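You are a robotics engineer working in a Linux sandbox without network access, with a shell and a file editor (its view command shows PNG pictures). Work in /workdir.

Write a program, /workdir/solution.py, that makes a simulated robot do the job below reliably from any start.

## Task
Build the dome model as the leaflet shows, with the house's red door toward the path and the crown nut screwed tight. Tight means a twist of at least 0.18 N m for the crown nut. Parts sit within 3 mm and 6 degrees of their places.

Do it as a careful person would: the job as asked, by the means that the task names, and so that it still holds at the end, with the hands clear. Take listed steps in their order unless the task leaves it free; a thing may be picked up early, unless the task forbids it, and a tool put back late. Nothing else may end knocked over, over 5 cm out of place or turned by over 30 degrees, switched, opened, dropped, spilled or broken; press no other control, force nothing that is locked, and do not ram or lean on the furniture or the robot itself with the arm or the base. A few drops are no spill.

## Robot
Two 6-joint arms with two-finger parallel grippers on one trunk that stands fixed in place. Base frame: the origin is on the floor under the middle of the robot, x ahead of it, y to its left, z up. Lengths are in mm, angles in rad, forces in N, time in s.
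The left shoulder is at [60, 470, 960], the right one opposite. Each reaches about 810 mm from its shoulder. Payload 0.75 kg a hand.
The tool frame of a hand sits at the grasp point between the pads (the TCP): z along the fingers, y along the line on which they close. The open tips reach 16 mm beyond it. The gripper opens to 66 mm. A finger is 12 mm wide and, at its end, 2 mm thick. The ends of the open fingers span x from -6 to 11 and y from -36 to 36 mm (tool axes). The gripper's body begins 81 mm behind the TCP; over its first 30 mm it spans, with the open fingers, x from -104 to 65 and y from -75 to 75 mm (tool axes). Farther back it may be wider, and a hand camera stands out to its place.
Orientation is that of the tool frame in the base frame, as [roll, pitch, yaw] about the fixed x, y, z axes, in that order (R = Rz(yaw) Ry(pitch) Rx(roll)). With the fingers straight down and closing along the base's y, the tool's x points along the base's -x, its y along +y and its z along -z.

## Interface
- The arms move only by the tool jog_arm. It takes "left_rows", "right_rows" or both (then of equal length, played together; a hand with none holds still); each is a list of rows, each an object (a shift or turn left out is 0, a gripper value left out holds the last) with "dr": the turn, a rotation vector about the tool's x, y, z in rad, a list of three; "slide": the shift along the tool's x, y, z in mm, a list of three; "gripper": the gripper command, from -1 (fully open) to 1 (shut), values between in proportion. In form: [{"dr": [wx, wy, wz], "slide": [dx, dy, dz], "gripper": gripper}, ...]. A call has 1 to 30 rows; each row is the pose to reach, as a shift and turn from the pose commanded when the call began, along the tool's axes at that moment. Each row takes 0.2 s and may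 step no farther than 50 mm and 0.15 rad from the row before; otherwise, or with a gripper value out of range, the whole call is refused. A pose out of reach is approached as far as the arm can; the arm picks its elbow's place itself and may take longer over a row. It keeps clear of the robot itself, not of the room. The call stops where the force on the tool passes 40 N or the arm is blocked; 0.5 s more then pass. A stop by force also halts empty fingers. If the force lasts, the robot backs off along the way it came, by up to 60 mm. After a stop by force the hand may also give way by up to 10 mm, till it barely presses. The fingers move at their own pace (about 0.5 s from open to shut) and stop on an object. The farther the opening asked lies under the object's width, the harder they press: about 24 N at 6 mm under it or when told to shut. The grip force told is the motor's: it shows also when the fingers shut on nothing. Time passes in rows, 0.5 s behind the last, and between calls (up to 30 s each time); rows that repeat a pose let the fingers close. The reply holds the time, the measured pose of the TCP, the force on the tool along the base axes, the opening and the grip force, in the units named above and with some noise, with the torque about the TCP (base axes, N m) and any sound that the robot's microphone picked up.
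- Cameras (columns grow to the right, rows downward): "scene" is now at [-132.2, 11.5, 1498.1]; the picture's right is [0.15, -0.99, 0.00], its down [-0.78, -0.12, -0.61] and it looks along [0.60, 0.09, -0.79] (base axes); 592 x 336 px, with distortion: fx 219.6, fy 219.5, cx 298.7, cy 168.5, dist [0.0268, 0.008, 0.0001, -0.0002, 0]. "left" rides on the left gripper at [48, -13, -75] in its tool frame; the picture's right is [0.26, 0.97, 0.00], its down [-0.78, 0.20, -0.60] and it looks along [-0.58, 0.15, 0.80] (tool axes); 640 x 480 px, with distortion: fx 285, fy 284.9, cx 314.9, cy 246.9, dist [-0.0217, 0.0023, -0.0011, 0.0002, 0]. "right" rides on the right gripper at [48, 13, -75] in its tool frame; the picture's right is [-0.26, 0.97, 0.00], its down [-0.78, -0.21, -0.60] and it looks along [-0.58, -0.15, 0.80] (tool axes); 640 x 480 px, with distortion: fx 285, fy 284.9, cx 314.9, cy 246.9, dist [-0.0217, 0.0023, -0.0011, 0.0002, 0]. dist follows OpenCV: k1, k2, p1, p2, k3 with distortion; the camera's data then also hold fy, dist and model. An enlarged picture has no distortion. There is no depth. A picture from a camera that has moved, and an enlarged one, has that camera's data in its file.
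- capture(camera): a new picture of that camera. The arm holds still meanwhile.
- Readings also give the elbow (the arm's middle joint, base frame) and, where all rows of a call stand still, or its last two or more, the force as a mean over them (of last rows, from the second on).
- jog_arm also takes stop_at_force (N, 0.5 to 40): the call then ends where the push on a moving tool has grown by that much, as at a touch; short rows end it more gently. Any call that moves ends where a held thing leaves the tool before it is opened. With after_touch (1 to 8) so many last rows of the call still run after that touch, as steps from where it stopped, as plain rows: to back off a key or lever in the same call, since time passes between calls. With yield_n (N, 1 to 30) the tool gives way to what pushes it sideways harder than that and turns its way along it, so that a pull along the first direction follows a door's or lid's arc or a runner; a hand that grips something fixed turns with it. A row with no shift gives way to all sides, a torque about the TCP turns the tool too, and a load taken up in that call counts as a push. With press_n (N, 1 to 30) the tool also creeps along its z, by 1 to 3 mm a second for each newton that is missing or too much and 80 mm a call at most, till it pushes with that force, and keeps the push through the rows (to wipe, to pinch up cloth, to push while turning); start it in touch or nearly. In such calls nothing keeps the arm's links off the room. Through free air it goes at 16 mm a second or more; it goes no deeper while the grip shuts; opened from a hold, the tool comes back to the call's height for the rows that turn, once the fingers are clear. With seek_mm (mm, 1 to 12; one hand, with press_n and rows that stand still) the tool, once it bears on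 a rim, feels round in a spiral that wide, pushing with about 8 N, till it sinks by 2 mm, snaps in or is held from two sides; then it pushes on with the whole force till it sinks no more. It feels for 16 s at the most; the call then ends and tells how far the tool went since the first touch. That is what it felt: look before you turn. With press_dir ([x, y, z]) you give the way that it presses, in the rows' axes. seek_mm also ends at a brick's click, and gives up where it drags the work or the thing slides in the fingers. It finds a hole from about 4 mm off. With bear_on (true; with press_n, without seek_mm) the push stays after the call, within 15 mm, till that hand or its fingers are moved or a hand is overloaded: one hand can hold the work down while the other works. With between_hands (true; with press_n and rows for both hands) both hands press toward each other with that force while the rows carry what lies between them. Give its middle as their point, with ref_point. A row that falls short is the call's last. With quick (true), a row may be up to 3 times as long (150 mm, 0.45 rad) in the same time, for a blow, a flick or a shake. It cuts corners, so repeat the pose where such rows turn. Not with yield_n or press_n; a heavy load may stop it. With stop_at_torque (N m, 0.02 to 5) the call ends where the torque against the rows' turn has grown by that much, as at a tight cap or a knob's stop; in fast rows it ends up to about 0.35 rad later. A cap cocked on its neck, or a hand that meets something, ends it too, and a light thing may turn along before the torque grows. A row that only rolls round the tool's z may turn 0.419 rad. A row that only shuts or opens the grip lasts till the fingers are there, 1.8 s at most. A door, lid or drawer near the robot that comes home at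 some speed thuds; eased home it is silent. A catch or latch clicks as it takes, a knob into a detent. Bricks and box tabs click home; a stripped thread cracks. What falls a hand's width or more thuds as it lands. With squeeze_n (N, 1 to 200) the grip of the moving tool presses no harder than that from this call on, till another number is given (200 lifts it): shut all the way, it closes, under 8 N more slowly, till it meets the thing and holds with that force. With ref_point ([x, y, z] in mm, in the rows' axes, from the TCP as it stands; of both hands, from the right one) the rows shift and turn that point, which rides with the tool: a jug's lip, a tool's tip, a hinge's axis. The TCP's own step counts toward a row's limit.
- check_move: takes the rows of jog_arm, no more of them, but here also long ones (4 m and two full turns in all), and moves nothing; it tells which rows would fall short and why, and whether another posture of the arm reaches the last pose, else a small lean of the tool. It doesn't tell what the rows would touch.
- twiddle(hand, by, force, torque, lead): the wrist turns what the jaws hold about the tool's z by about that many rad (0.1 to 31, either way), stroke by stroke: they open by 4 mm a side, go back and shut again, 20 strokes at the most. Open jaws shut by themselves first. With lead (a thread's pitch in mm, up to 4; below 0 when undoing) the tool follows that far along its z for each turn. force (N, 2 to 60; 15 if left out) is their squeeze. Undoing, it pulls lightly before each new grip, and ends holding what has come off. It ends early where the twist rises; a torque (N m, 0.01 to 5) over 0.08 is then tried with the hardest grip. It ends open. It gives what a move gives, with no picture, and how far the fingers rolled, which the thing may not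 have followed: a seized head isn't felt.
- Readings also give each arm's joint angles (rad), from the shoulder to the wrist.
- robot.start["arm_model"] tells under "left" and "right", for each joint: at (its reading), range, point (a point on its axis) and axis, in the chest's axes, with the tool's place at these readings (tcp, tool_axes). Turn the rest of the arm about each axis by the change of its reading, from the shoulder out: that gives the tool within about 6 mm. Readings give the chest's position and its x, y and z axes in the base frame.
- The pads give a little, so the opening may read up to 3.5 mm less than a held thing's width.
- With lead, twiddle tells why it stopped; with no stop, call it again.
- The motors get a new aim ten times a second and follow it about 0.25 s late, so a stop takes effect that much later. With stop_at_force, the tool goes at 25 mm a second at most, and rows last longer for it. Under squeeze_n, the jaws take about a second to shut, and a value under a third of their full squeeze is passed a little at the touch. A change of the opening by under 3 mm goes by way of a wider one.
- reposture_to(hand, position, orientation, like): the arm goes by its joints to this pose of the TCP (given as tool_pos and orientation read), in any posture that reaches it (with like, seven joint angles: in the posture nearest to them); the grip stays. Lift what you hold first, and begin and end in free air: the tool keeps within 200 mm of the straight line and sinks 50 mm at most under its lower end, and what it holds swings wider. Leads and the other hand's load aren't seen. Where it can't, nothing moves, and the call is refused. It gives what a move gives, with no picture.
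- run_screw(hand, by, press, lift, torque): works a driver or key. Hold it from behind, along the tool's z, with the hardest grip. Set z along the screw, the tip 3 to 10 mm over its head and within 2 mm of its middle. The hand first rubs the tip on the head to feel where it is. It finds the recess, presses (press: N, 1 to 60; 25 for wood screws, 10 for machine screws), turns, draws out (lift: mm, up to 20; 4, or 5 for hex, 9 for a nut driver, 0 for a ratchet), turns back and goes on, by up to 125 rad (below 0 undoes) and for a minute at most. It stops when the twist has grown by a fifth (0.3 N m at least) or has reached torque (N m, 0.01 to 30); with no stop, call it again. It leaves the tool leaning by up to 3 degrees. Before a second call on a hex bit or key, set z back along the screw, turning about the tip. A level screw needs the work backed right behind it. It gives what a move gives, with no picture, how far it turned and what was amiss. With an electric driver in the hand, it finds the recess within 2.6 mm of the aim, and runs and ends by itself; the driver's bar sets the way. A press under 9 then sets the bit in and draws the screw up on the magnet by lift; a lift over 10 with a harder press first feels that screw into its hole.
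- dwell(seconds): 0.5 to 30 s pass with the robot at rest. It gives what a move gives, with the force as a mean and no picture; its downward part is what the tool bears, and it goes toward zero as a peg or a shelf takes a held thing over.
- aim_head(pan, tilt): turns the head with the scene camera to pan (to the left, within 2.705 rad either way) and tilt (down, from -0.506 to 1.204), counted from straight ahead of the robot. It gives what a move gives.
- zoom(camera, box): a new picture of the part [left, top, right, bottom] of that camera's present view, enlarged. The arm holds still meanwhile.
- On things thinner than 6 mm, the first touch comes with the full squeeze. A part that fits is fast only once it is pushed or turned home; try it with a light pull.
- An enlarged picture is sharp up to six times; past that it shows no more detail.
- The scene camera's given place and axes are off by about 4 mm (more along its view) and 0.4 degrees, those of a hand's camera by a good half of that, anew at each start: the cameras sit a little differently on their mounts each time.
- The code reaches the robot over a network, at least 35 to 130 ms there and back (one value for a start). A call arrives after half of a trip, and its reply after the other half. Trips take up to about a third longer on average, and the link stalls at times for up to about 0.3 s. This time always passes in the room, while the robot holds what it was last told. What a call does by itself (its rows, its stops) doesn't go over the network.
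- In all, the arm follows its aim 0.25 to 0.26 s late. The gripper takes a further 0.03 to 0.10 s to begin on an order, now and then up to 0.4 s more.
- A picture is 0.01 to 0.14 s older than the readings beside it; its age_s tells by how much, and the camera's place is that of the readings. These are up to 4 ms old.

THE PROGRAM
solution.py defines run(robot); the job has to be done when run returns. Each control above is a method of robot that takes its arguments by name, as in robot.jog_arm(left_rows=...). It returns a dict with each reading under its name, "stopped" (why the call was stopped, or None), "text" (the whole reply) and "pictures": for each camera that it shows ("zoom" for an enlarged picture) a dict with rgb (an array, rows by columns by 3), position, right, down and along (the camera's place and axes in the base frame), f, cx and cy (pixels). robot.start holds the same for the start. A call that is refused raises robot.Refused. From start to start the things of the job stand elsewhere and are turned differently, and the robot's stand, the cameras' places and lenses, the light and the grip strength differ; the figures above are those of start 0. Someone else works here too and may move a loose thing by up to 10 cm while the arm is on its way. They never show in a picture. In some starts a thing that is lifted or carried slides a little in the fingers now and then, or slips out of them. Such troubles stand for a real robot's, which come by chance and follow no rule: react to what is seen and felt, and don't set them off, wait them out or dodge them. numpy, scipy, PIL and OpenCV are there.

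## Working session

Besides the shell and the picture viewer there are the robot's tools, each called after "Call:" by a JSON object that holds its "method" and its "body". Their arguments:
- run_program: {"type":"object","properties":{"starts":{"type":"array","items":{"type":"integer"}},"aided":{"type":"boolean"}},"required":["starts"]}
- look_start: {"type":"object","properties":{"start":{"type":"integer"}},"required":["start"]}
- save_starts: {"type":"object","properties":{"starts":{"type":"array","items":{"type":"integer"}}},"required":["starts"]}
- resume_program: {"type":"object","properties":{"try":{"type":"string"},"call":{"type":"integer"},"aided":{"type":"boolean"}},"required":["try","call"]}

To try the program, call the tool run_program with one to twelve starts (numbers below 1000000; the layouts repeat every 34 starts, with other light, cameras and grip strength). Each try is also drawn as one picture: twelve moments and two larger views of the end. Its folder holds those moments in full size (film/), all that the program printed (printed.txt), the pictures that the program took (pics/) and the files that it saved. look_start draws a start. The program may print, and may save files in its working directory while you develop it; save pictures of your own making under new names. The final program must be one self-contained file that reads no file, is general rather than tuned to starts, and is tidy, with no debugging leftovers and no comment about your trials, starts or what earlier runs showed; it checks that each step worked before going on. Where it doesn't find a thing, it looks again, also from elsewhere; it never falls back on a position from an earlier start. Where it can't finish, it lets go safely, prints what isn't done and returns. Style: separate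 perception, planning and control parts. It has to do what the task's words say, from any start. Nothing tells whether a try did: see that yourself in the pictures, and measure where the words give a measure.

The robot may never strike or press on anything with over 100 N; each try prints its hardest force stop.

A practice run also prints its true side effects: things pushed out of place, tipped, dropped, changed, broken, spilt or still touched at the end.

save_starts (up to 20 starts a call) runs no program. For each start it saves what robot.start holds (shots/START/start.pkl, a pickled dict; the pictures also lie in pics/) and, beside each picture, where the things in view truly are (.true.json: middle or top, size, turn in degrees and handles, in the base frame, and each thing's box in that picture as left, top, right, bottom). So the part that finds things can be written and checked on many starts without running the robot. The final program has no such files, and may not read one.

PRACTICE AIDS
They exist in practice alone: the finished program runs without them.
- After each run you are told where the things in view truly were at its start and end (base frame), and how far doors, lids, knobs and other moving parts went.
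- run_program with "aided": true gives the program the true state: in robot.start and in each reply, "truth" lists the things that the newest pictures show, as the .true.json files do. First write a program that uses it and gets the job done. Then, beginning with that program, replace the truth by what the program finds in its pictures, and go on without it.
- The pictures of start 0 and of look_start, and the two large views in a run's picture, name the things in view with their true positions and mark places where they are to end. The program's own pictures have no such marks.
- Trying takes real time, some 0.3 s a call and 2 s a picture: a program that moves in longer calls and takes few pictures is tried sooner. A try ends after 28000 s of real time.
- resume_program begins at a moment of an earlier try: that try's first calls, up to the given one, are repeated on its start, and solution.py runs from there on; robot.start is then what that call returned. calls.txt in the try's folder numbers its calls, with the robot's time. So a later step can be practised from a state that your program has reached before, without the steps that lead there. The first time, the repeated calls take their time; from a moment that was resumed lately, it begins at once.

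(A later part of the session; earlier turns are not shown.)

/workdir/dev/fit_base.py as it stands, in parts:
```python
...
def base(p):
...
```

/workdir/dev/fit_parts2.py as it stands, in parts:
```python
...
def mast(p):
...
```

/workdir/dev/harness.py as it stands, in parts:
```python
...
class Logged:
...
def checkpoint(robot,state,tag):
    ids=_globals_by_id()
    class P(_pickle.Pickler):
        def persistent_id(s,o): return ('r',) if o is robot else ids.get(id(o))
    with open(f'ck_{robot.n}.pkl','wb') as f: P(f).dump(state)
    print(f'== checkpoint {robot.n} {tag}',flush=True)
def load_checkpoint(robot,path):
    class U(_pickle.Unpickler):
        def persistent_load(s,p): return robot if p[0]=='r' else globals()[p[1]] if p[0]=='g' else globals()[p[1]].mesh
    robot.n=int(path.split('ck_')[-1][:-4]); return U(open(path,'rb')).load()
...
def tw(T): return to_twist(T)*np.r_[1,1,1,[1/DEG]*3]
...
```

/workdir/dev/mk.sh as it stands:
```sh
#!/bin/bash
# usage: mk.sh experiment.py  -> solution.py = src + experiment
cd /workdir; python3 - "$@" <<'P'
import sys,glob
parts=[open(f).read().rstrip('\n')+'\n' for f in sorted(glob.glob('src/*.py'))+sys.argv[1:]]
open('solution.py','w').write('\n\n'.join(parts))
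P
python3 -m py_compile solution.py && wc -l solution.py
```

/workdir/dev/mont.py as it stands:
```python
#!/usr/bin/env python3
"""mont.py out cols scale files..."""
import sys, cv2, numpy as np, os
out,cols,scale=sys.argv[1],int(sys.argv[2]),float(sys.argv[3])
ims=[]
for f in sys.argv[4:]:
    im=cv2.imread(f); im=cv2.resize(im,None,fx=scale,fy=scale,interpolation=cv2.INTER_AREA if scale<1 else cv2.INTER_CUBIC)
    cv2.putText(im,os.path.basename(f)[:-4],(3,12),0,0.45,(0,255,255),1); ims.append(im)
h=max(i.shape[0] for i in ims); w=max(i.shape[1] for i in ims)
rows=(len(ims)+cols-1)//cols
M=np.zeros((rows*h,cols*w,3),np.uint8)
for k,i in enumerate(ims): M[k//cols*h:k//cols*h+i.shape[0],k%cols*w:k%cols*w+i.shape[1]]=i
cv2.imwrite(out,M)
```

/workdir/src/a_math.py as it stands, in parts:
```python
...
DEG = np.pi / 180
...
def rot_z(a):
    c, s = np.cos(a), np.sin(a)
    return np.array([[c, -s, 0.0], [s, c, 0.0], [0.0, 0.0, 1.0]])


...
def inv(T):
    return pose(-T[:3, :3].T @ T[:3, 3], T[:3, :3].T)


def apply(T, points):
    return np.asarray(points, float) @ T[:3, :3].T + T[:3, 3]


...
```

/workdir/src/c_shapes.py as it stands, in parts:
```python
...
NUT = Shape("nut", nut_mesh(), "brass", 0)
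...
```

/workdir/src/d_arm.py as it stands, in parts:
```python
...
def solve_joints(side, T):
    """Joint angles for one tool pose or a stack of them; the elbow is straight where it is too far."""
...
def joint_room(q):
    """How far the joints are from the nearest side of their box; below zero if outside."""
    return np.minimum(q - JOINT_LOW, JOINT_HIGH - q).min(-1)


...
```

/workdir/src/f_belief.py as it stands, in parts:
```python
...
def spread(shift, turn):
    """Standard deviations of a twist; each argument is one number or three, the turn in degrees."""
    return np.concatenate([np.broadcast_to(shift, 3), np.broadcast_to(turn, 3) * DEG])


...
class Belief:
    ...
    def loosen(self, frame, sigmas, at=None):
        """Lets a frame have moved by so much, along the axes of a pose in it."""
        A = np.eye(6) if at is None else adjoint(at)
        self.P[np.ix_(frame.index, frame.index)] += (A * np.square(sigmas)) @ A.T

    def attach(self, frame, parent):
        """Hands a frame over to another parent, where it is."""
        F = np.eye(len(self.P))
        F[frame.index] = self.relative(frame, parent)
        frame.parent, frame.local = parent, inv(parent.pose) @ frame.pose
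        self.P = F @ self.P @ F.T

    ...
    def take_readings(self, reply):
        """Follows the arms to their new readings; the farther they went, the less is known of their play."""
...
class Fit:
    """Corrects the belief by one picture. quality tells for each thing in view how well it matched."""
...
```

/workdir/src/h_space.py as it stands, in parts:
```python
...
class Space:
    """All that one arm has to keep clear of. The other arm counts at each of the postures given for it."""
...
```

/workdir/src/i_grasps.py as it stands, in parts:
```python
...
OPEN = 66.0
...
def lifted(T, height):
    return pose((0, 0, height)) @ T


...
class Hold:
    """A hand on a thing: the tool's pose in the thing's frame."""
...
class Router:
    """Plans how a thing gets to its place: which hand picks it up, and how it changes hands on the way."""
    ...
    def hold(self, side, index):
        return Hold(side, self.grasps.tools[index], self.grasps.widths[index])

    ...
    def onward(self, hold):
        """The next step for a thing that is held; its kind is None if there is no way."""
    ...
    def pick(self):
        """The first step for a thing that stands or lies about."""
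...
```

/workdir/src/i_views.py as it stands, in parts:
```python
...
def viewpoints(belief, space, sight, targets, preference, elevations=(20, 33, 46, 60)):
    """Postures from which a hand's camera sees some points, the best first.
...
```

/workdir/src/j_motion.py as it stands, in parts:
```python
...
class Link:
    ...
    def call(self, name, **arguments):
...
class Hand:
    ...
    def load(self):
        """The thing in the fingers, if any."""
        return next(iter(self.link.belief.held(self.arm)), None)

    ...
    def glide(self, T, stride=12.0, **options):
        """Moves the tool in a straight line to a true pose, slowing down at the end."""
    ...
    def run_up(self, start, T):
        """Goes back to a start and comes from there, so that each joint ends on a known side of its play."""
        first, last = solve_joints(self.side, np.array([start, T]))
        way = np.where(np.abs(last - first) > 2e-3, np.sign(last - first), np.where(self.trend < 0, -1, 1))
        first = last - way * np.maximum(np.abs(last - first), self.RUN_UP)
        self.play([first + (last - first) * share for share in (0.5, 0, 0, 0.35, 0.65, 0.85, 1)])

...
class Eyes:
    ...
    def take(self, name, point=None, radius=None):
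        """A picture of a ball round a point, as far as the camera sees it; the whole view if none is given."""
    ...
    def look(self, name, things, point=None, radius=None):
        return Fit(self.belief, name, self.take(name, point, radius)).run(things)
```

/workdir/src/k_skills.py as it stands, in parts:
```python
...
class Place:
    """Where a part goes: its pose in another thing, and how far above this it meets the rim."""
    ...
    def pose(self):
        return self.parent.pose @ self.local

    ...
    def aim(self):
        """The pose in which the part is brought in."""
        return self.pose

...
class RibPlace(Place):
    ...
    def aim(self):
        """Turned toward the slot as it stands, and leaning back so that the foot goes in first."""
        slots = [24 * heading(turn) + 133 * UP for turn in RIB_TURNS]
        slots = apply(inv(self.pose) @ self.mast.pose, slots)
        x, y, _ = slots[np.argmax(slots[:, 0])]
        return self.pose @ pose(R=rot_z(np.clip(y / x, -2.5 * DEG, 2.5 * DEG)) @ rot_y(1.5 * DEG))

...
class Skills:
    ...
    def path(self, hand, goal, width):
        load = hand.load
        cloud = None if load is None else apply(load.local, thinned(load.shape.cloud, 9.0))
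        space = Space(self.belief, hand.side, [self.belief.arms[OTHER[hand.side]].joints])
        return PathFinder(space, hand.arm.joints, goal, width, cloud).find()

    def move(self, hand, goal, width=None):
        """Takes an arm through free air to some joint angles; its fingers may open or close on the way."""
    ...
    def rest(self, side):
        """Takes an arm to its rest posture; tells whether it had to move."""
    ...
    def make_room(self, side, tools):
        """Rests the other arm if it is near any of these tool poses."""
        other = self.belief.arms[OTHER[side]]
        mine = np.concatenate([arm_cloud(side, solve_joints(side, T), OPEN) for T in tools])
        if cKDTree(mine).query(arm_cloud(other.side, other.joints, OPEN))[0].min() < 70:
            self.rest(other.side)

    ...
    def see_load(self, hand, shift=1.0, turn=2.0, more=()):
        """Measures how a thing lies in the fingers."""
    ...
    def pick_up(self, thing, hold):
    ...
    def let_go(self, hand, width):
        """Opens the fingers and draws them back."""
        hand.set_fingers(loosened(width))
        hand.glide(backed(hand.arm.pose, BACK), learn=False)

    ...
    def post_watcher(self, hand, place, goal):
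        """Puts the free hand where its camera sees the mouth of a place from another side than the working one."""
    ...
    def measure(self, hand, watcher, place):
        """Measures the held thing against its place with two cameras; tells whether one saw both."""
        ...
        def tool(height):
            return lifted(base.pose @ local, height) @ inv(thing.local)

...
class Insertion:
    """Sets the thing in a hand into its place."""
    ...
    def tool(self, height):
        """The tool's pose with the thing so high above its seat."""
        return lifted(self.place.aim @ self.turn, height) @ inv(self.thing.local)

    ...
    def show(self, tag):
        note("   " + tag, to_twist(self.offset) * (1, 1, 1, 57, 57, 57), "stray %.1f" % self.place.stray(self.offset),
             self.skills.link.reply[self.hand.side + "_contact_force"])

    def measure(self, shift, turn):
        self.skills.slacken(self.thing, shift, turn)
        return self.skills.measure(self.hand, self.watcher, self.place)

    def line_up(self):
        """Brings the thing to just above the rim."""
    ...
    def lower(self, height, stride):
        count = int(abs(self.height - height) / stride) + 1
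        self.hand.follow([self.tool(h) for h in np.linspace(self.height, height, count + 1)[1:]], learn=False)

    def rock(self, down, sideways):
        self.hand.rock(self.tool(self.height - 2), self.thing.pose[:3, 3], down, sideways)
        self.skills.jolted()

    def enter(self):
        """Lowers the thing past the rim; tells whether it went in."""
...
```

View /workdir/pics/t.png

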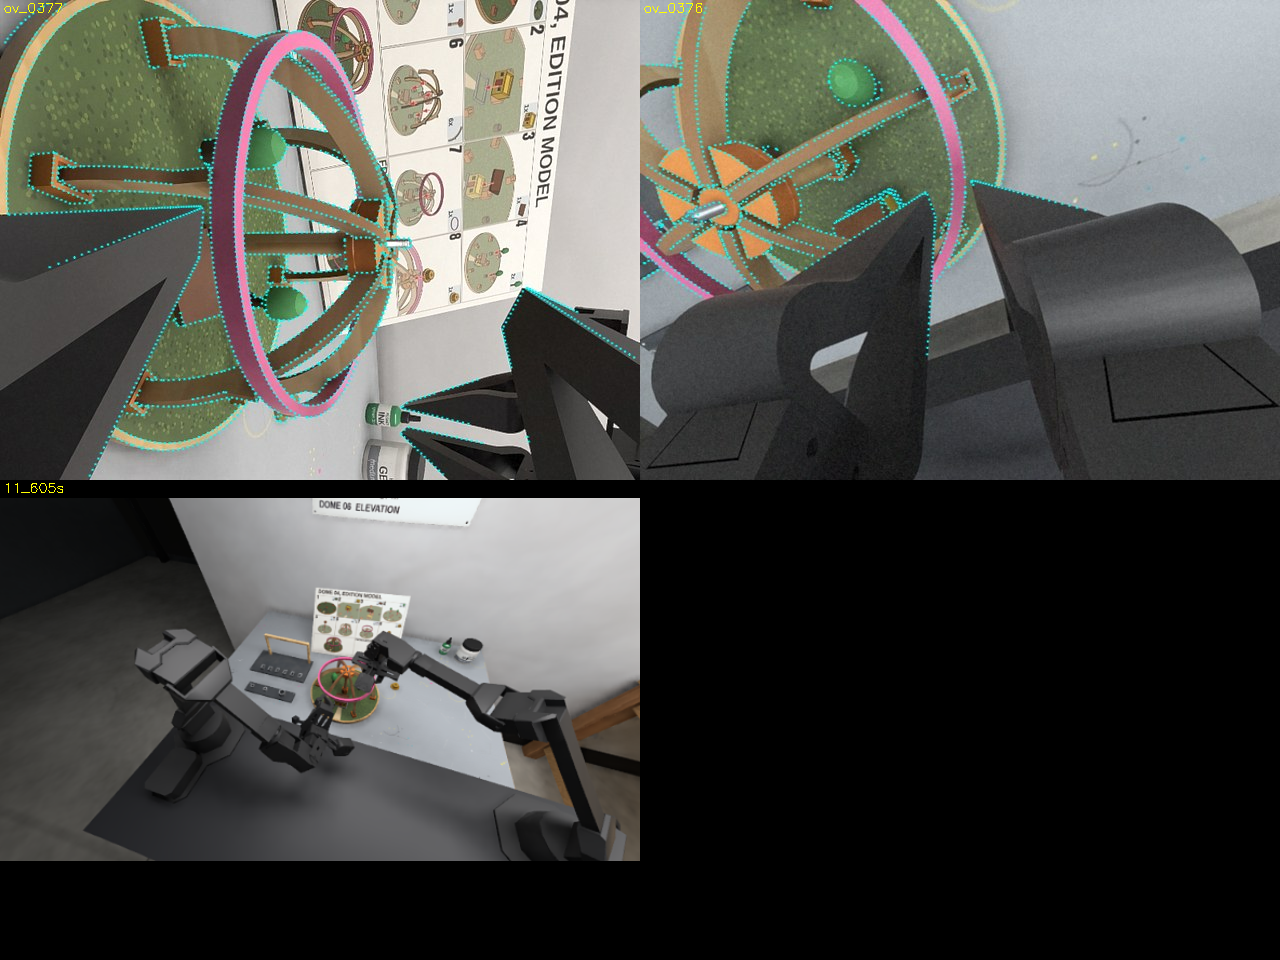

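```bash
cd /workdir; python3 - <<'P'
import json
d=json.load(open('shots/8/pics/000_scene.true.json')); d=d if isinstance(d,list) else d.get('things',d)
for t in d:
    if 'nut' in t['name'] or 'mast' in t['name'] or 'turf' in t['name']: print(t)
P
cat > ex/e5.py <<'P'
CK='/workdir/runs/020_start8/ck_377.pkl'
def run(robot):
    robot=Logged(robot)
    S,done=load_checkpoint(robot,CK); B=S.belief; B.take_readings(robot.start)
    place=Place('nut',NUT,done['mast'],pose((0,0,138)),13)
    th=[t for t in B.things if t.shape is NUT][0]
    step=Router(B,th,place.aim).pick(); print(step.kind,step.cost,step.hold.side,step.hold.tool)
    S.pick_up(th,step.hold); hand=S.hands[step.hold.side]
    step=Router(B,th,place.aim).onward(Hold(hand.side,inv(th.local),step.hold.width)); print(step.kind,step.cost)
    I=Insertion(S,hand,place,step.at)
    S.make_room(hand.side,[I.tool(0),I.tool(90)])
    S.move(hand,solve_joints(hand.side,I.tool(place.entry+34)))
    S.see_load(hand,0.5,1,[B.base])
    I.watcher=S.post_watcher(hand,place,place.aim@I.turn)
    S.eyes.look(I.watcher,B.things)
    hand.glide(I.tool(place.entry+20)); I.measure(0.3,0.5)
    I.line_up(); I.measure(0.3,0.5); I.show('seen')
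    checkpoint(robot,(S,done,I),'above')
    I.enter(); I.measure(0.7,2); I.show('seen')
    I.lower(I.height-4,2); I.show('lowered'); I.measure(0.7,2); I.show('seen')
    I.rock(3,1.2); I.show('rocked'); I.measure(0.7,2); I.show('seen')
    checkpoint(robot,(S,done,I),'on')
    S.eyes.take(I.watcher,th.middle,22)
    B.attach(th,done['mast']); S.let_go(hand,hand.arm.width); B.loosen(th,spread(1.5,3))
    for n in (hand.side,I.watcher): S.eyes.look(n,[th,done['mast'],B.base],th.middle,50)
    I.show('free'); S.eyes.take(I.watcher,th.middle,22)
    checkpoint(robot,(S,done,I),'free')
P
dev/mk.sh dev/harness.py ex/e5.py
```

```text
{'name': 'dome mast', 'centre': [353.0, 566.0, 816.0], 'size': [54.0, 54.0, 151.0], 'yaw': 150.0, 'tilt': 0, 'foot_top_z': [740.0, 891.0], 'box': [207, 144, 225, 170]}
{'name': 'crown nut', 'centre': [525.0, -104.0, 748.0], 'size': [38.0, 38.0, 16.0], 'yaw': 13.0, 'tilt': 0, 'foot_top_z': [740.0, 756.0], 'box': [361, 172, 369, 178]}
{'name': 'round turf base', 'centre': [420.0, 100.0, 761.0], 'size': [290.0, 290.0, 42.0], 'yaw': -90.0, 'tilt': 0, 'foot_top_z': [740.0, 782.0], 'box': [288, 157, 351, 208]}
2299 solution.py
```

Call:
{"method": "resume_program", "body": {"try": "runs/020_start8", "call": 377}}

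```text
start 8: the program ran to its end; ended at 661 s after 40 calls; force stops 0; side effects: none; picture: runs/021_start8/film.png
truly, at the start (base frame, mm): plywood rib middle [495.0, 500.0, 818.0], turned 180.0 degrees; plywood rib middle [495.0, 463.0, 818.0], turned 180.0 degrees; plywood rib middle [495.0, 426.0, 818.0], turned 180.0 degrees; plywood rib middle [495.0, 389.0, 818.0], turned 180.0 degrees; plywood rib middle [495.0, 352.0, 818.0], turned 180.0 degrees; plywood rib middle [495.0, 315.0, 818.0], turned 180.0 degrees; model tree middle [403.0, 308.0, 770.0], turned -65.0 degrees; model tree middle [311.0, 322.0, 779.0], turned -115.0 degrees; dome mast middle [353.0, 566.0, 816.0], turned 150.0 degrees; model house middle [359.0, -291.0, 756.0], turned 33.0 degrees; house roof middle [333.0, -127.0, 753.0], turned 17.0 degrees; pink hoop middle [555.0, -284.0, 746.0], turned 77.0 degrees; crown nut middle [525.0, -104.0, 748.0], turned 13.0 degrees; round turf base middle [420.0, 100.0, 761.0], turned -90.0 degrees; leaflet middle [744.0, 128.0, 873.0], turned -83.0 degrees
truly, at the end (base frame, mm): plywood rib middle [359.0, 132.0, 827.0], turned 151.0 degrees; plywood rib middle [360.0, 65.0, 827.0], turned -150.0 degrees; plywood rib middle [417.0, 167.0, 827.0], turned 91.0 degrees; plywood rib middle [419.0, 32.0, 827.0], turned -90.0 degrees; plywood rib middle [476.0, 134.0, 827.0], turned 30.0 degrees; plywood rib middle [476.0, 66.0, 827.0], turned -29.0 degrees; model tree middle [451.0, 44.0, 788.0], turned -132.0 degrees; model tree middle [450.0, 156.0, 788.0], turned -132.0 degrees; dome mast middle [418.0, 100.0, 834.0], turned -150.0 degrees; model house middle [356.0, 99.0, 774.0], turned -89.0 degrees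; house roof middle [357.0, 99.0, 796.0], turned 91.0 degrees; pink hoop middle [417.0, 100.0, 850.0], turned -167.0 degrees; crown nut middle [418.0, 100.0, 910.0], turned -35.0 degrees; round turf base middle [418.0, 100.0, 761.0], turned -89.0 degrees; leaflet middle [744.0, 128.0, 873.0], turned -83.0 degrees
.54/57 cam [ 0.27 -0.17  0.35  0.01  0.01  0.  ]
   in hand [ 0.65 -0.1  -0.    0.42 -0.6   0.15]
set in 0.13710227110147188
   [391] look right: nut:0.39/58 cam [-0.06  0.11 -0.17  0.    0.    0.  ]
   [392] look right: nut:0.41/57 cam [-0.02 -0.1   0.01  0.    0.    0.  ]
   [394] look left: base:0.70/293 hoop:0.78/212 mast:0.39/105 rack:0.70/65 rib:0.66/50 rib:0.69/49 rib:0.68/49 rib:0.76/36 roof:0.83/35 rib:0.68/28 nut:0.71/22 cam [ 0.08  0.    0.07 -0.01  0.08  0.02]
   [396] look right: mast:0.61/162 nut:0.36/61 cam [ 0.52 -0.86 -0.19 -0.02  0.18 -0.02]
   [397] look left: mast:0.38/263 nut:0.48/121 base:0.77/45 cam [-0.11 -0.02 -0.14  0.01 -0.06 -0.01]
   hover [ 0.42 -1.3  15.86 -0.02  0.23  0.42] stray 1.4 [-0.8, 0.1, 1.1]
   hover [-0.26 -0.81 16.71  0.02 -0.03  0.21] stray 0.9 [0.5, 0.0, 2.3]
   [401] look right: mast:0.55/146 nut:0.37/60 base:0.50/35 cam [-0.49 -0.23  0.4  -0.02  0.04 -0.05]
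   [402] look left: mast:0.44/219 nut:0.42/115 base:0.79/43 cam [-0.26 -0.35  0.11  0.    0.   -0.02]
   seen [ 0.22 -0.79 16.57 -0.01 -0.07  0.26] stray 0.8 [0.5, 0.0, 2.3]
== checkpoint 402 above
   entered [ 0.06 -0.75  5.94 -0.11  0.02  0.17] stray 0.7 [0.2, -0.6, 1.4]
   [404] look right: mast:0.62/102 base:0.75/102 nut:0.27/59 cam [ 0.13 -0.07  0.04 -0.04  0.05 -0.09]
   [405] look left: mast:0.47/195 nut:0.37/116 base:0.81/41 cam [ 0.05 -0.14  0.15 -0.01 -0.03 -0.02]
   seen [-0.12 -0.39  5.93 -0.15 -0.06  0.31] stray 0.4 [0.2, -0.6, 1.4]
   lowered [ 0.21  0.52  5.94  0.14 -0.33  0.24] stray 0.6 [-3.2, -4.5, 4.6]
   [407] look right: mast:0.61/115 base:0.72/105 nut:0.29/60 cam [-0.23 -0.41  0.1   0.01  0.02 -0.07]
   [408] look left: mast:0.43/191 nut:0.39/114 base:0.75/45 cam [-0.31 -0.2   0.23  0.   -0.   -0.01]
   seen [ 0.43  0.49  5.39  0.08 -0.36  0.28] stray 0.6 [-3.2, -4.5, 4.6]
   rocked [ 1.81  0.47  5.37  0.39  0.09 -0.38] stray 1.9 [0.3, -0.8, 6.6]
   [410] look right: mast:0.62/106 base:0.71/109 nut:0.26/60 cam [ 0.    0.02  0.04 -0.08  0.08 -0.13]
   [411] look left: mast:0.39/190 nut:0.40/114 base:0.68/43 cam [-0.29 -0.1   0.12 -0.02 -0.02  0.  ]
   seen [ 0.59  0.5   5.4   0.36 -0.02 -0.34] stray 0.8 [0.3, -0.8, 6.6]
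== checkpoint 411 on
   [415] look right: mast:0.56/157 nut:0.40/117 base:0.65/34 cam [-0.73 -0.45 -0.23  0.04 -0.07 -0.01]
   [416] look left: mast:0.41/196 nut:0.35/125 base:0.75/68 cam [-0.03  0.11  0.02 -0.01 -0.01 -0.01]
   free [ 0.62  0.43  5.4   0.37  0.   -0.31] stray 0.8 [4.1, 8.9, -1.3]
== checkpoint 417 free
```

```bash
cd /workdir; R=runs/021_start8; ls $R/pics | tail -8; python3 dev/mont.py pics/t.png 2 1 $R/ov_0401.jpg $R/ov_0402.jpg $R/ov_0410.jpg $R/ov_0411.jpg $R/ov_0415.jpg $(ls $R/pics/*zoom.png | tail -1); head -20 $R/printed.txt
```

```text
459_zoom.json
459_zoom.png
462_zoom.json
462_zoom.png
463_zoom.json
463_zoom.png
464_zoom.json
464_zoom.png
pick 0.815907038218276 right [[-0.32 -0.87  0.38 -2.48]
 [-0.56  0.5   0.66 -4.3 ]
 [-0.77  0.   -0.64 22.58]
 [ 0.    0.    0.    1.  ]]
   [380] look right: base:0.60/317 nut:0.75/53 house:0.80/43 roof:0.71/43 rib:0.69/26 cam [-0.13  1.05  0.17 -0.17 -0.09  0.06]
   [383] look right: nut:0.67/77 cam [-0.08  0.07 -0.11 -0.03 -0.01 -0.04]
   home_in [-0.08  0.52  0.24 -0.11 -0.31  0.42] 0.3709163231483528
   grip 23.8 25.8 31.1
   [387] look right: nut:0.54/57 cam [ 0.27 -0.17  0.35  0.01  0.01  0.  ]
   in hand [ 0.65 -0.1  -0.    0.42 -0.6   0.15]
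set in 0.13710227110147188
   [391] look right: nut:0.39/58 cam [-0.06  0.11 -0.17  0.    0.    0.  ]
   [392] look right: nut:0.41/57 cam [-0.02 -0.1   0.01  0.    0.    0.  ]
   [394] look left: base:0.70/293 hoop:0.78/212 mast:0.39/105 rack:0.70/65 rib:0.66/50 rib:0.69/49 rib:0.68/49 rib:0.76/36 roof:0.83/35 rib:0.68/28 nut:0.71/22 cam [ 0.08  0.    0.07 -0.01  0.08  0.02]
   [396] look right: mast:0.61/162 nut:0.36/61 cam [ 0.52 -0.86 -0.19 -0.02  0.18 -0.02]
   [397] look left: mast:0.38/263 nut:0.48/121 base:0.77/45 cam [-0.11 -0.02 -0.14  0.01 -0.06 -0.01]
   hover [ 0.42 -1.3  15.86 -0.02  0.23  0.42] stray 1.4 [-0.8, 0.1, 1.1]
   hover [-0.26 -0.81 16.71  0.02 -0.03  0.21] stray 0.9 [0.5, 0.0, 2.3]
   [401] look right: mast:0.55/146 nut:0.37/60 base:0.50/35 cam [-0.49 -0.23  0.4  -0.02  0.04 -0.05]
   [402] look left: mast:0.44/219 nut:0.42/115 base:0.79/43 cam [-0.26 -0.35  0.11  0.    0.   -0.02]
```

View /workdir/pics/t.png

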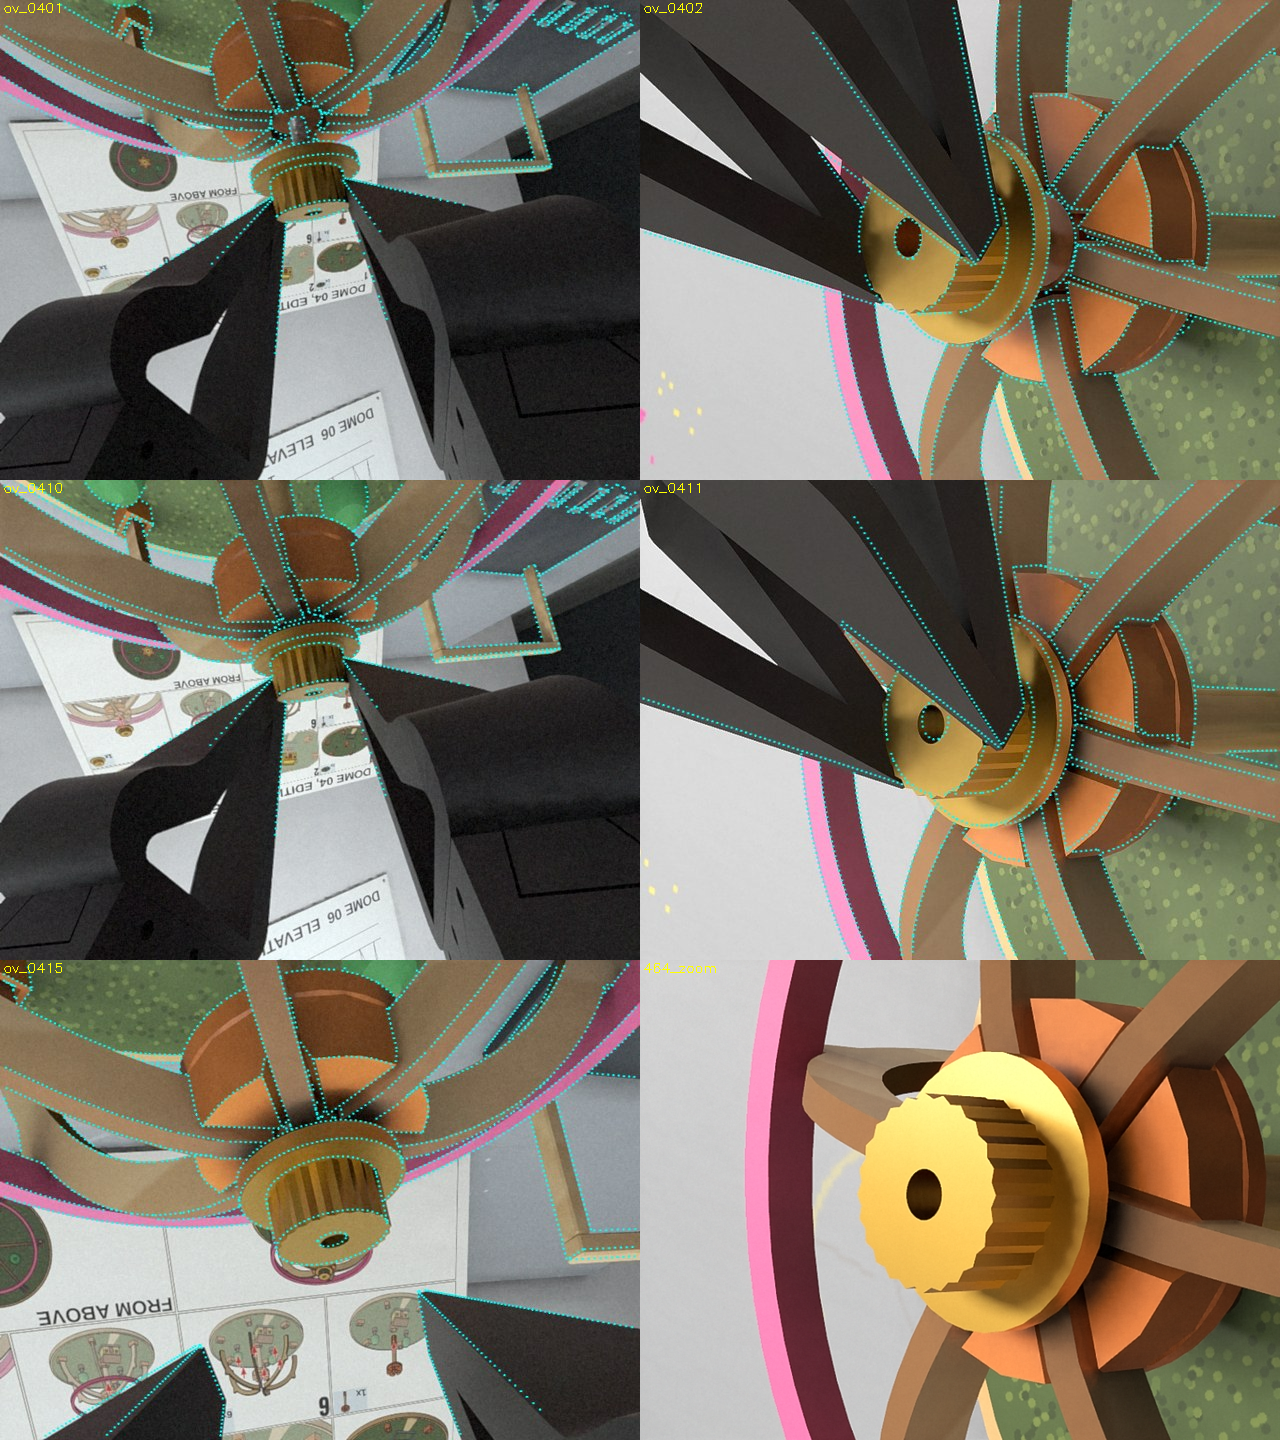

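```bash
cd /workdir; cat > ex/e5.py <<'P'
CK='/workdir/runs/021_start8/ck_417.pkl'
def run(robot):
    robot=Logged(robot)
    S,done,I=load_checkpoint(robot,CK); B=S.belief; B.take_readings(robot.start); th=I.thing; mast=done['mast']
    Fit.GOOD=0.3
    L,R=S.hands['left'],S.hands['right']
    S.rest('right')
    best=None
    for a in np.arange(0,360,15)*DEG:
        T=pose(apply(th.pose,(0,0,12)),rot_z(a)@np.diag([-1.,1,-1]))@pose((0,0,-9))
        q=solve_joints('left',T)
        if best is None or abs(q[5])<best[0]: best=(abs(q[5]),T,q)
    _,T,q=best; print('q',q,joint_room(q))
    S.move(L,solve_joints('left',lifted(T,35)),40)
    hold=Hold('left',inv(th.pose)@T,25.8)
    space=Space(B,'right',[q]); sight=Space(B,'right',[q],skip=[th,mast])
    for qq in itertools.islice(viewpoints(B,space,sight,apply(th.pose,[(0,0,2),(0,0,8)]),lambda u:3*u[2],(10,20)),4):
        if S.path(R,qq,OPEN) is not None: S.move(R,qq,OPEN); break
    S.eyes.look('right',B.things); S.eyes.look('left',B.things)
    L.glide(th.pose@hold.tool); L.run_up(lifted(th.pose@hold.tool,15),th.pose@hold.tool)
    def see():
        B.loosen(th,spread((.3,.3,1.5),.3)); S.eyes.look('right',[th,mast,B.base],th.middle,50)
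        print('   nut',tw(inv(mast.pose)@th.pose),'mast',tw(mast.local),'base',tw(B.base.local),flush=True)
    see(); checkpoint(robot,(S,done,I),'ready')
    for k in range(5):
        r=S.link.call('twiddle',hand='left',by=6.28,force=15,lead=1.5); print(r['text'][:900]); see()
        if 'twist' in r['text'] and k>0: break
P
dev/mk.sh dev/harness.py ex/e5.py
```

```text
2299 solution.py
```

Call:
{"method": "resume_program", "body": {"try": "runs/021_start8", "call": 417}}

```text
start 8: the program crashed; ended at 670 s after 2 calls; force stops 0; side effects: none; picture: runs/022_start8/film.png
truly, at the start (base frame, mm): plywood rib middle [495.0, 500.0, 818.0], turned 180.0 degrees; plywood rib middle [495.0, 463.0, 818.0], turned 180.0 degrees; plywood rib middle [495.0, 426.0, 818.0], turned 180.0 degrees; plywood rib middle [495.0, 389.0, 818.0], turned 180.0 degrees; plywood rib middle [495.0, 352.0, 818.0], turned 180.0 degrees; plywood rib middle [495.0, 315.0, 818.0], turned 180.0 degrees; model tree middle [403.0, 308.0, 770.0], turned -65.0 degrees; model tree middle [311.0, 322.0, 779.0], turned -115.0 degrees; dome mast middle [353.0, 566.0, 816.0], turned 150.0 degrees; model house middle [359.0, -291.0, 756.0], turned 33.0 degrees; house roof middle [333.0, -127.0, 753.0], turned 17.0 degrees; pink hoop middle [555.0, -284.0, 746.0], turned 77.0 degrees; crown nut middle [525.0, -104.0, 748.0], turned 13.0 degrees; round turf base middle [420.0, 100.0, 761.0], turned -90.0 degrees; leaflet middle [744.0, 128.0, 873.0], turned -83.0 degrees
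truly, at the end (base frame, mm): plywood rib middle [359.0, 133.0, 827.0], turned 151.0 degrees; plywood rib middle [360.0, 66.0, 827.0], turned -149.0 degrees; plywood rib middle [417.0, 167.0, 827.0], turned 90.0 degrees; plywood rib middle [418.0, 32.0, 827.0], turned -89.0 degrees; plywood rib middle [476.0, 134.0, 827.0], turned 31.0 degrees; plywood rib middle [476.0, 66.0, 827.0], turned -29.0 degrees; model tree middle [451.0, 44.0, 788.0], turned -132.0 degrees; model tree middle [450.0, 156.0, 788.0], turned -132.0 degrees; dome mast middle [418.0, 100.0, 834.0], turned -150.0 degrees; model house middle [356.0, 99.0, 774.0], turned -89.0 degrees; house roof middle [357.0, 99.0, 796.0], turned 91.0 degrees; pink hoop middle [417.0, 101.0, 850.0], turned -167.0 degrees; crown nut middle [418.0, 100.0, 910.0], turned -36.0 degrees; round turf base middle [418.0, 100.0, 761.0], turned -89.0 degrees; leaflet middle [744.0, 128.0, 873.0], turned -83.0 degrees
q [-0.8   0.63  1.09  0.    1.42 -0.01] 0.5408880036471841
Traceback (most recent call last):
  File "solution.py", line 2289, in run
    for qq in itertools.islice(viewpoints(B,space,sight,apply(th.pose,[(0,0,2),(0,0,8)]),lambda u:3*u[2],(10,20)),4):
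              ~~~~~~~~~~~~~~~~^^^^^^^^^^^^^^^^^^^^^^^^^^^^^^^^^^^^^^^^^^^^^^^^^^^^^^^^^^^^^^^^^^^^^^^^^^^^^^^^^^^^^^
  File "solution.py", line 1656, in viewpoints
    costs += (distances / 350 + preference(outward) + np.where(shares > 0, 2.5 * (1 - shares), np.inf))[:, None]
              ~~~~~~~~~~~~~~~~^~~~~~~~~~~~~~~~~~~~~
ValueError: operands could not be broadcast together with shapes (144,) (3,)
```

```bash
cd /workdir; sed -i 's/lambda u:3\*u\[2\]/lambda u:3*u[:,2]/' ex/e5.py; dev/mk.sh dev/harness.py ex/e5.py
```

```text
2299 solution.py
```

Call:
{"method": "resume_program", "body": {"try": "runs/021_start8", "call": 417}}

```text
start 8: the program ran to its end; ended at 994 s after 18 calls; force stops 0; side effects: dm nut is still touched; picture: runs/023_start8/film.png
truly, at the start (base frame, mm): plywood rib middle [495.0, 500.0, 818.0], turned 180.0 degrees; plywood rib middle [495.0, 463.0, 818.0], turned 180.0 degrees; plywood rib middle [495.0, 426.0, 818.0], turned 180.0 degrees; plywood rib middle [495.0, 389.0, 818.0], turned 180.0 degrees; plywood rib middle [495.0, 352.0, 818.0], turned 180.0 degrees; plywood rib middle [495.0, 315.0, 818.0], turned 180.0 degrees; model tree middle [403.0, 308.0, 770.0], turned -65.0 degrees; model tree middle [311.0, 322.0, 779.0], turned -115.0 degrees; dome mast middle [353.0, 566.0, 816.0], turned 150.0 degrees; model house middle [359.0, -291.0, 756.0], turned 33.0 degrees; house roof middle [333.0, -127.0, 753.0], turned 17.0 degrees; pink hoop middle [555.0, -284.0, 746.0], turned 77.0 degrees; crown nut middle [525.0, -104.0, 748.0], turned 13.0 degrees; round turf base middle [420.0, 100.0, 761.0], turned -90.0 degrees; leaflet middle [744.0, 128.0, 873.0], turned -83.0 degrees
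truly, at the end (base frame, mm): plywood rib middle [359.0, 134.0, 827.0], turned 150.0 degrees; plywood rib middle [359.0, 66.0, 827.0], turned -150.0 degrees; plywood rib middle [418.0, 167.0, 827.0], turned 90.0 degrees; plywood rib middle [417.0, 32.0, 827.0], turned -90.0 degrees; plywood rib middle [476.0, 133.0, 827.0], turned 30.0 degrees; plywood rib middle [476.0, 66.0, 827.0], turned -30.0 degrees; model tree middle [451.0, 44.0, 788.0], turned -132.0 degrees; model tree middle [450.0, 156.0, 788.0], turned -132.0 degrees; dome mast middle [417.0, 100.0, 834.0], turned -153.0 degrees; model house middle [356.0, 99.0, 774.0], turned -89.0 degrees; house roof middle [357.0, 99.0, 796.0], turned 91.0 degrees; pink hoop middle [418.0, 99.0, 850.0], turned -165.0 degrees; crown nut middle [417.0, 100.0, 907.0], turned 90.0 degrees; round turf base middle [418.0, 100.0, 761.0], turned -89.0 degrees; leaflet middle [744.0, 128.0, 873.0], turned -83.0 degrees
: [[1.0, 0.0, 0.0], [0.0, 1.0, 0.0], [0.0, 0.0, 1.0]]
head pan, tilt: [0.305, 0.881]
fingers rolled: 2.862
strokes: 4
   [431] look right: mast:0.68/169 nut:0.58/47 cam [ 0.17 -0.09 -0.19  0.04 -0.01  0.01]
   nut [ -0.16   0.27 142.19  -0.19   0.17  91.29] mast [   0.27    0.17   18.05    0.24    0.16 -120.  ] base [421.18  97.23  -0.09   0.06   0.18   0.21]
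clock: 941.4
left_tool_pos: [423.9, 101.9, 915.1]
left_orientation: [-3.098, 0.01, -0.255]
left_contact_force: [1.0, -1.0, 1.2]
left_mean force: [2.25, -1.93, 1.65]
left_ft_torque: [-0.01, 0.07, 0.0]
left_width: 56.8
left_grip_force: 0.1
left_joint angles: [0.803, 0.644, 0.0, 1.091, -0.033, 1.438, -2.59]
left_elbow: [218.2, 306.0, 1164.0]
right_tool_pos: [441.6, -50.4, 938.3]
right_orientation: [1.707, 0.171, -2.721]
right_contact_force: [-0.3, 0.5, -0.7]
right_mean force: [0.04, 0.1, -0.03]
right_ft_torque: [-0.02, 0.0, 0.0]
right_width: 66.0
right_grip_force: 0.0
right_joint angles: [0.478, 0.82, 0.0, 1.297, 1.496, 1.433, -0.71]
right_elbow: [291.2, -349.9, 1120.9]
chest position: [0.2, 0.0, 959.9]
chest axes: [[1.0, 0.0, 0.0], [0.0, 1.0, 0.0], [0.0, 0.0, 1.0]]
head pan, tilt: [0.305, 0.881]
fingers rolled: 6.283
strokes: 4
   [433] look right: mast:0.77/176 nut:0.59/54 cam [ 0.37  0.24  0.28  0.03 -0.   -0.01]
   nut [ -0.04   0.22 141.23  -0.23   0.26  91.8 ] mast [   0.27    0.17   18.05    0.24    0.16 -120.04] base [421.14  97.23  -0.09   0.06   0.18   0.19]
clock: 993.5
left_tool_pos: [423.2, 102.2, 914.4]
left_orientation: [-3.098, 0.012, -0.244]
left_contact_force: [-1.1, 0.5, 1.4]
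left_ft_torque: [0.19, 0.08, 0.03]
left_width: 35.4
left_grip_force: 12.5
left_joint angles: [0.805, 0.644, 0.0, 1.094, -0.031, 1.436, -2.578]
left_elbow: [218.2, 306.0, 1164.0]
right_tool_pos: [441.7, -50.5, 938.3]
right_orientation: [1.707, 0.171, -2.721]
right_contact_force: [0.2, -0.4, -0.4]
right_ft_torque: [0.0, 0.03, 0.01]
right_width: 66.0
right_grip_force: 0.2
right_joint angles: [0.478, 0.82, 0.0, 1.297, 1.496, 1.433, -0.71]
right_elbow: [291.1, -351.0, 1121.0]
chest position: [0.2, 0.0, 959.9]
chest axes: [[1.0, 0.0, 0.0], [0.0, 1.0, 0.0], [0.0, 0.0, 1.0]]
head pan, tilt: [0.305, 0.881]
fingers rolled: 4.259
strokes: 6
stopped: the arm has no room for the strokes
   [435] look right: mast:0.54/177 nut:0.51/65 cam [ 0.29  0.35  0.32 -0.04 -0.01 -0.01]
   nut [  0.26  -0.03 140.66   0.07   0.11  92.05] mast [   0.27    0.18   18.05    0.24    0.16 -120.06] base [421.12  97.24  -0.09   0.06   0.18   0.18]
```

```bash
cd /workdir; R=runs/023_start8; grep -v -E "^(right|chest|head|left_elbow)" $R/printed.txt | cut -c1-170; python3 dev/mont.py pics/t.png 2 1 $R/ov_0425.jpg $R/ov_0429.jpg $R/ov_0431.jpg $R/ov_0435.jpg
```

```text
q [-0.8   0.63  1.09  0.    1.42 -0.01] 0.5408880036471841
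   [421] look right: base:0.72/181 hoop:0.84/152 rib:0.77/71 rack:0.71/62 mast:0.74/62 rib:0.73/55 rib:0.74/34 rib:0.73/25 roof:0.69/25 nut:0.65/24 tree:0.79/19 rib:0.73/
   [422] look left: base:0.70/236 hoop:0.83/211 mast:0.55/80 rack:0.74/79 nut:0.60/68 rib:0.73/67 rib:0.77/62 rib:0.73/44 roof:0.81/32 rib:0.67/29 rib:0.76/20 cam [ 0.05 
   [425] look right: mast:0.74/177 nut:0.59/96 cam [-0.   -0.11  0.16  0.04  0.   -0.01]
   nut [ -0.27   0.16 144.17  -0.12   0.16  90.55] mast [   0.26    0.16   18.04    0.23    0.16 -119.75] base [421.38  97.24  -0.09   0.06   0.17   0.32]
== checkpoint 425 ready
clock: 756.9
left_tool_pos: [420.2, 102.8, 918.3]
left_orientation: [-3.095, 0.021, -0.222]
left_contact_force: [3.9, -3.8, 2.4]
left_mean force: [3.33, -3.17, 2.14]
left_ft_torque: [0.14, 0.11, 0.04]
left_width: 65.6
left_grip_force: 0.1
left_joint angles: [0.806, 0.639, 0.0, 1.089, -0.028, 1.456, -2.555]
fingers rolled: 5.288
strokes: 7
   [427] look right: mast:0.59/177 nut:0.52/52 cam [ 0.21  0.15 -0.22 -0.09  0.01 -0.01]
   nut [ -0.04  -0.11 143.55  -0.01   0.18  90.8 ] mast [   0.26    0.17   18.04    0.24    0.16 -119.8 ] base [421.32  97.23  -0.09   0.06   0.17   0.3 ]
clock: 833.3
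left_tool_pos: [420.5, 100.1, 918.5]
left_orientation: [-3.098, 0.022, -0.194]
left_contact_force: [0.8, -1.9, 1.0]
left_mean force: [0.39, -0.38, 0.28]
left_ft_torque: [0.2, 0.09, 0.01]
left_width: 65.6
left_grip_force: 0.1
left_joint angles: [0.806, 0.649, 0.0, 1.073, -0.023, 1.464, -2.527]
fingers rolled: 5.253
strokes: 6
   [429] look right: mast:0.73/178 nut:0.56/54 cam [ 0.06 -0.26 -0.18  0.07 -0.01  0.01]
   nut [ -0.11   0.21 142.64  -0.21   0.25  91.02] mast [   0.27    0.17   18.05    0.24    0.16 -119.91] base [421.24  97.23  -0.09   0.06   0.17   0.25]
clock: 903.8
left_tool_pos: [420.2, 101.8, 912.4]
left_orientation: [-3.093, 0.019, -0.286]
left_contact_force: [1.4, -1.4, 1.1]
left_mean force: [3.48, -3.52, 0.78]
left_ft_torque: [0.11, 0.01, 0.03]
left_width: 66.0
left_grip_force: 0.2
left_joint angles: [0.81, 0.642, 0.0, 1.103, -0.033, 1.435, -2.615]
fingers rolled: 2.862
strokes: 4
   [431] look right: mast:0.68/169 nut:0.58/47 cam [ 0.17 -0.09 -0.19  0.04 -0.01  0.01]
   nut [ -0.16   0.27 142.19  -0.19   0.17  91.29] mast [   0.27    0.17   18.05    0.24    0.16 -120.  ] base [421.18  97.23  -0.09   0.06   0.18   0.21]
clock: 941.4
left_tool_pos: [423.9, 101.9, 915.1]
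left_orientation: [-3.098, 0.01, -0.255]
left_contact_force: [1.0, -1.0, 1.2]
left_mean force: [2.25, -1.93, 1.65]
left_ft_torque: [-0.01, 0.07, 0.0]
left_width: 56.8
left_grip_force: 0.1
left_joint angles: [0.803, 0.644, 0.0, 1.091, -0.033, 1.438, -2.59]
fingers rolled: 6.283
strokes: 4
   [433] look right: mast:0.77/176 nut:0.59/54 cam [ 0.37  0.24  0.28  0.03 -0.   -0.01]
   nut [ -0.04   0.22 141.23  -0.23   0.26  91.8 ] mast [   0.27    0.17   18.05    0.24    0.16 -120.04] base [421.14  97.23  -0.09   0.06   0.18   0.19]
clock: 993.5
left_tool_pos: [423.2, 102.2, 914.4]
left_orientation: [-3.098, 0.012, -0.244]
left_contact_force: [-1.1, 0.5, 1.4]
left_ft_torque: [0.19, 0.08, 0.03]
left_width: 35.4
left_grip_force: 12.5
left_joint angles: [0.805, 0.644, 0.0, 1.094, -0.031, 1.436, -2.578]
fingers rolled: 4.259
strokes: 6
stopped: the arm has no room for the strokes
   [435] look right: mast:0.54/177 nut:0.51/65 cam [ 0.29  0.35  0.32 -0.04 -0.01 -0.01]
   nut [  0.26  -0.03 140.66   0.07   0.11  92.05] mast [   0.27    0.18   18.05    0.24    0.16 -120.06] base [421.12  97.24  -0.09   0.06   0.18   0.18]
```

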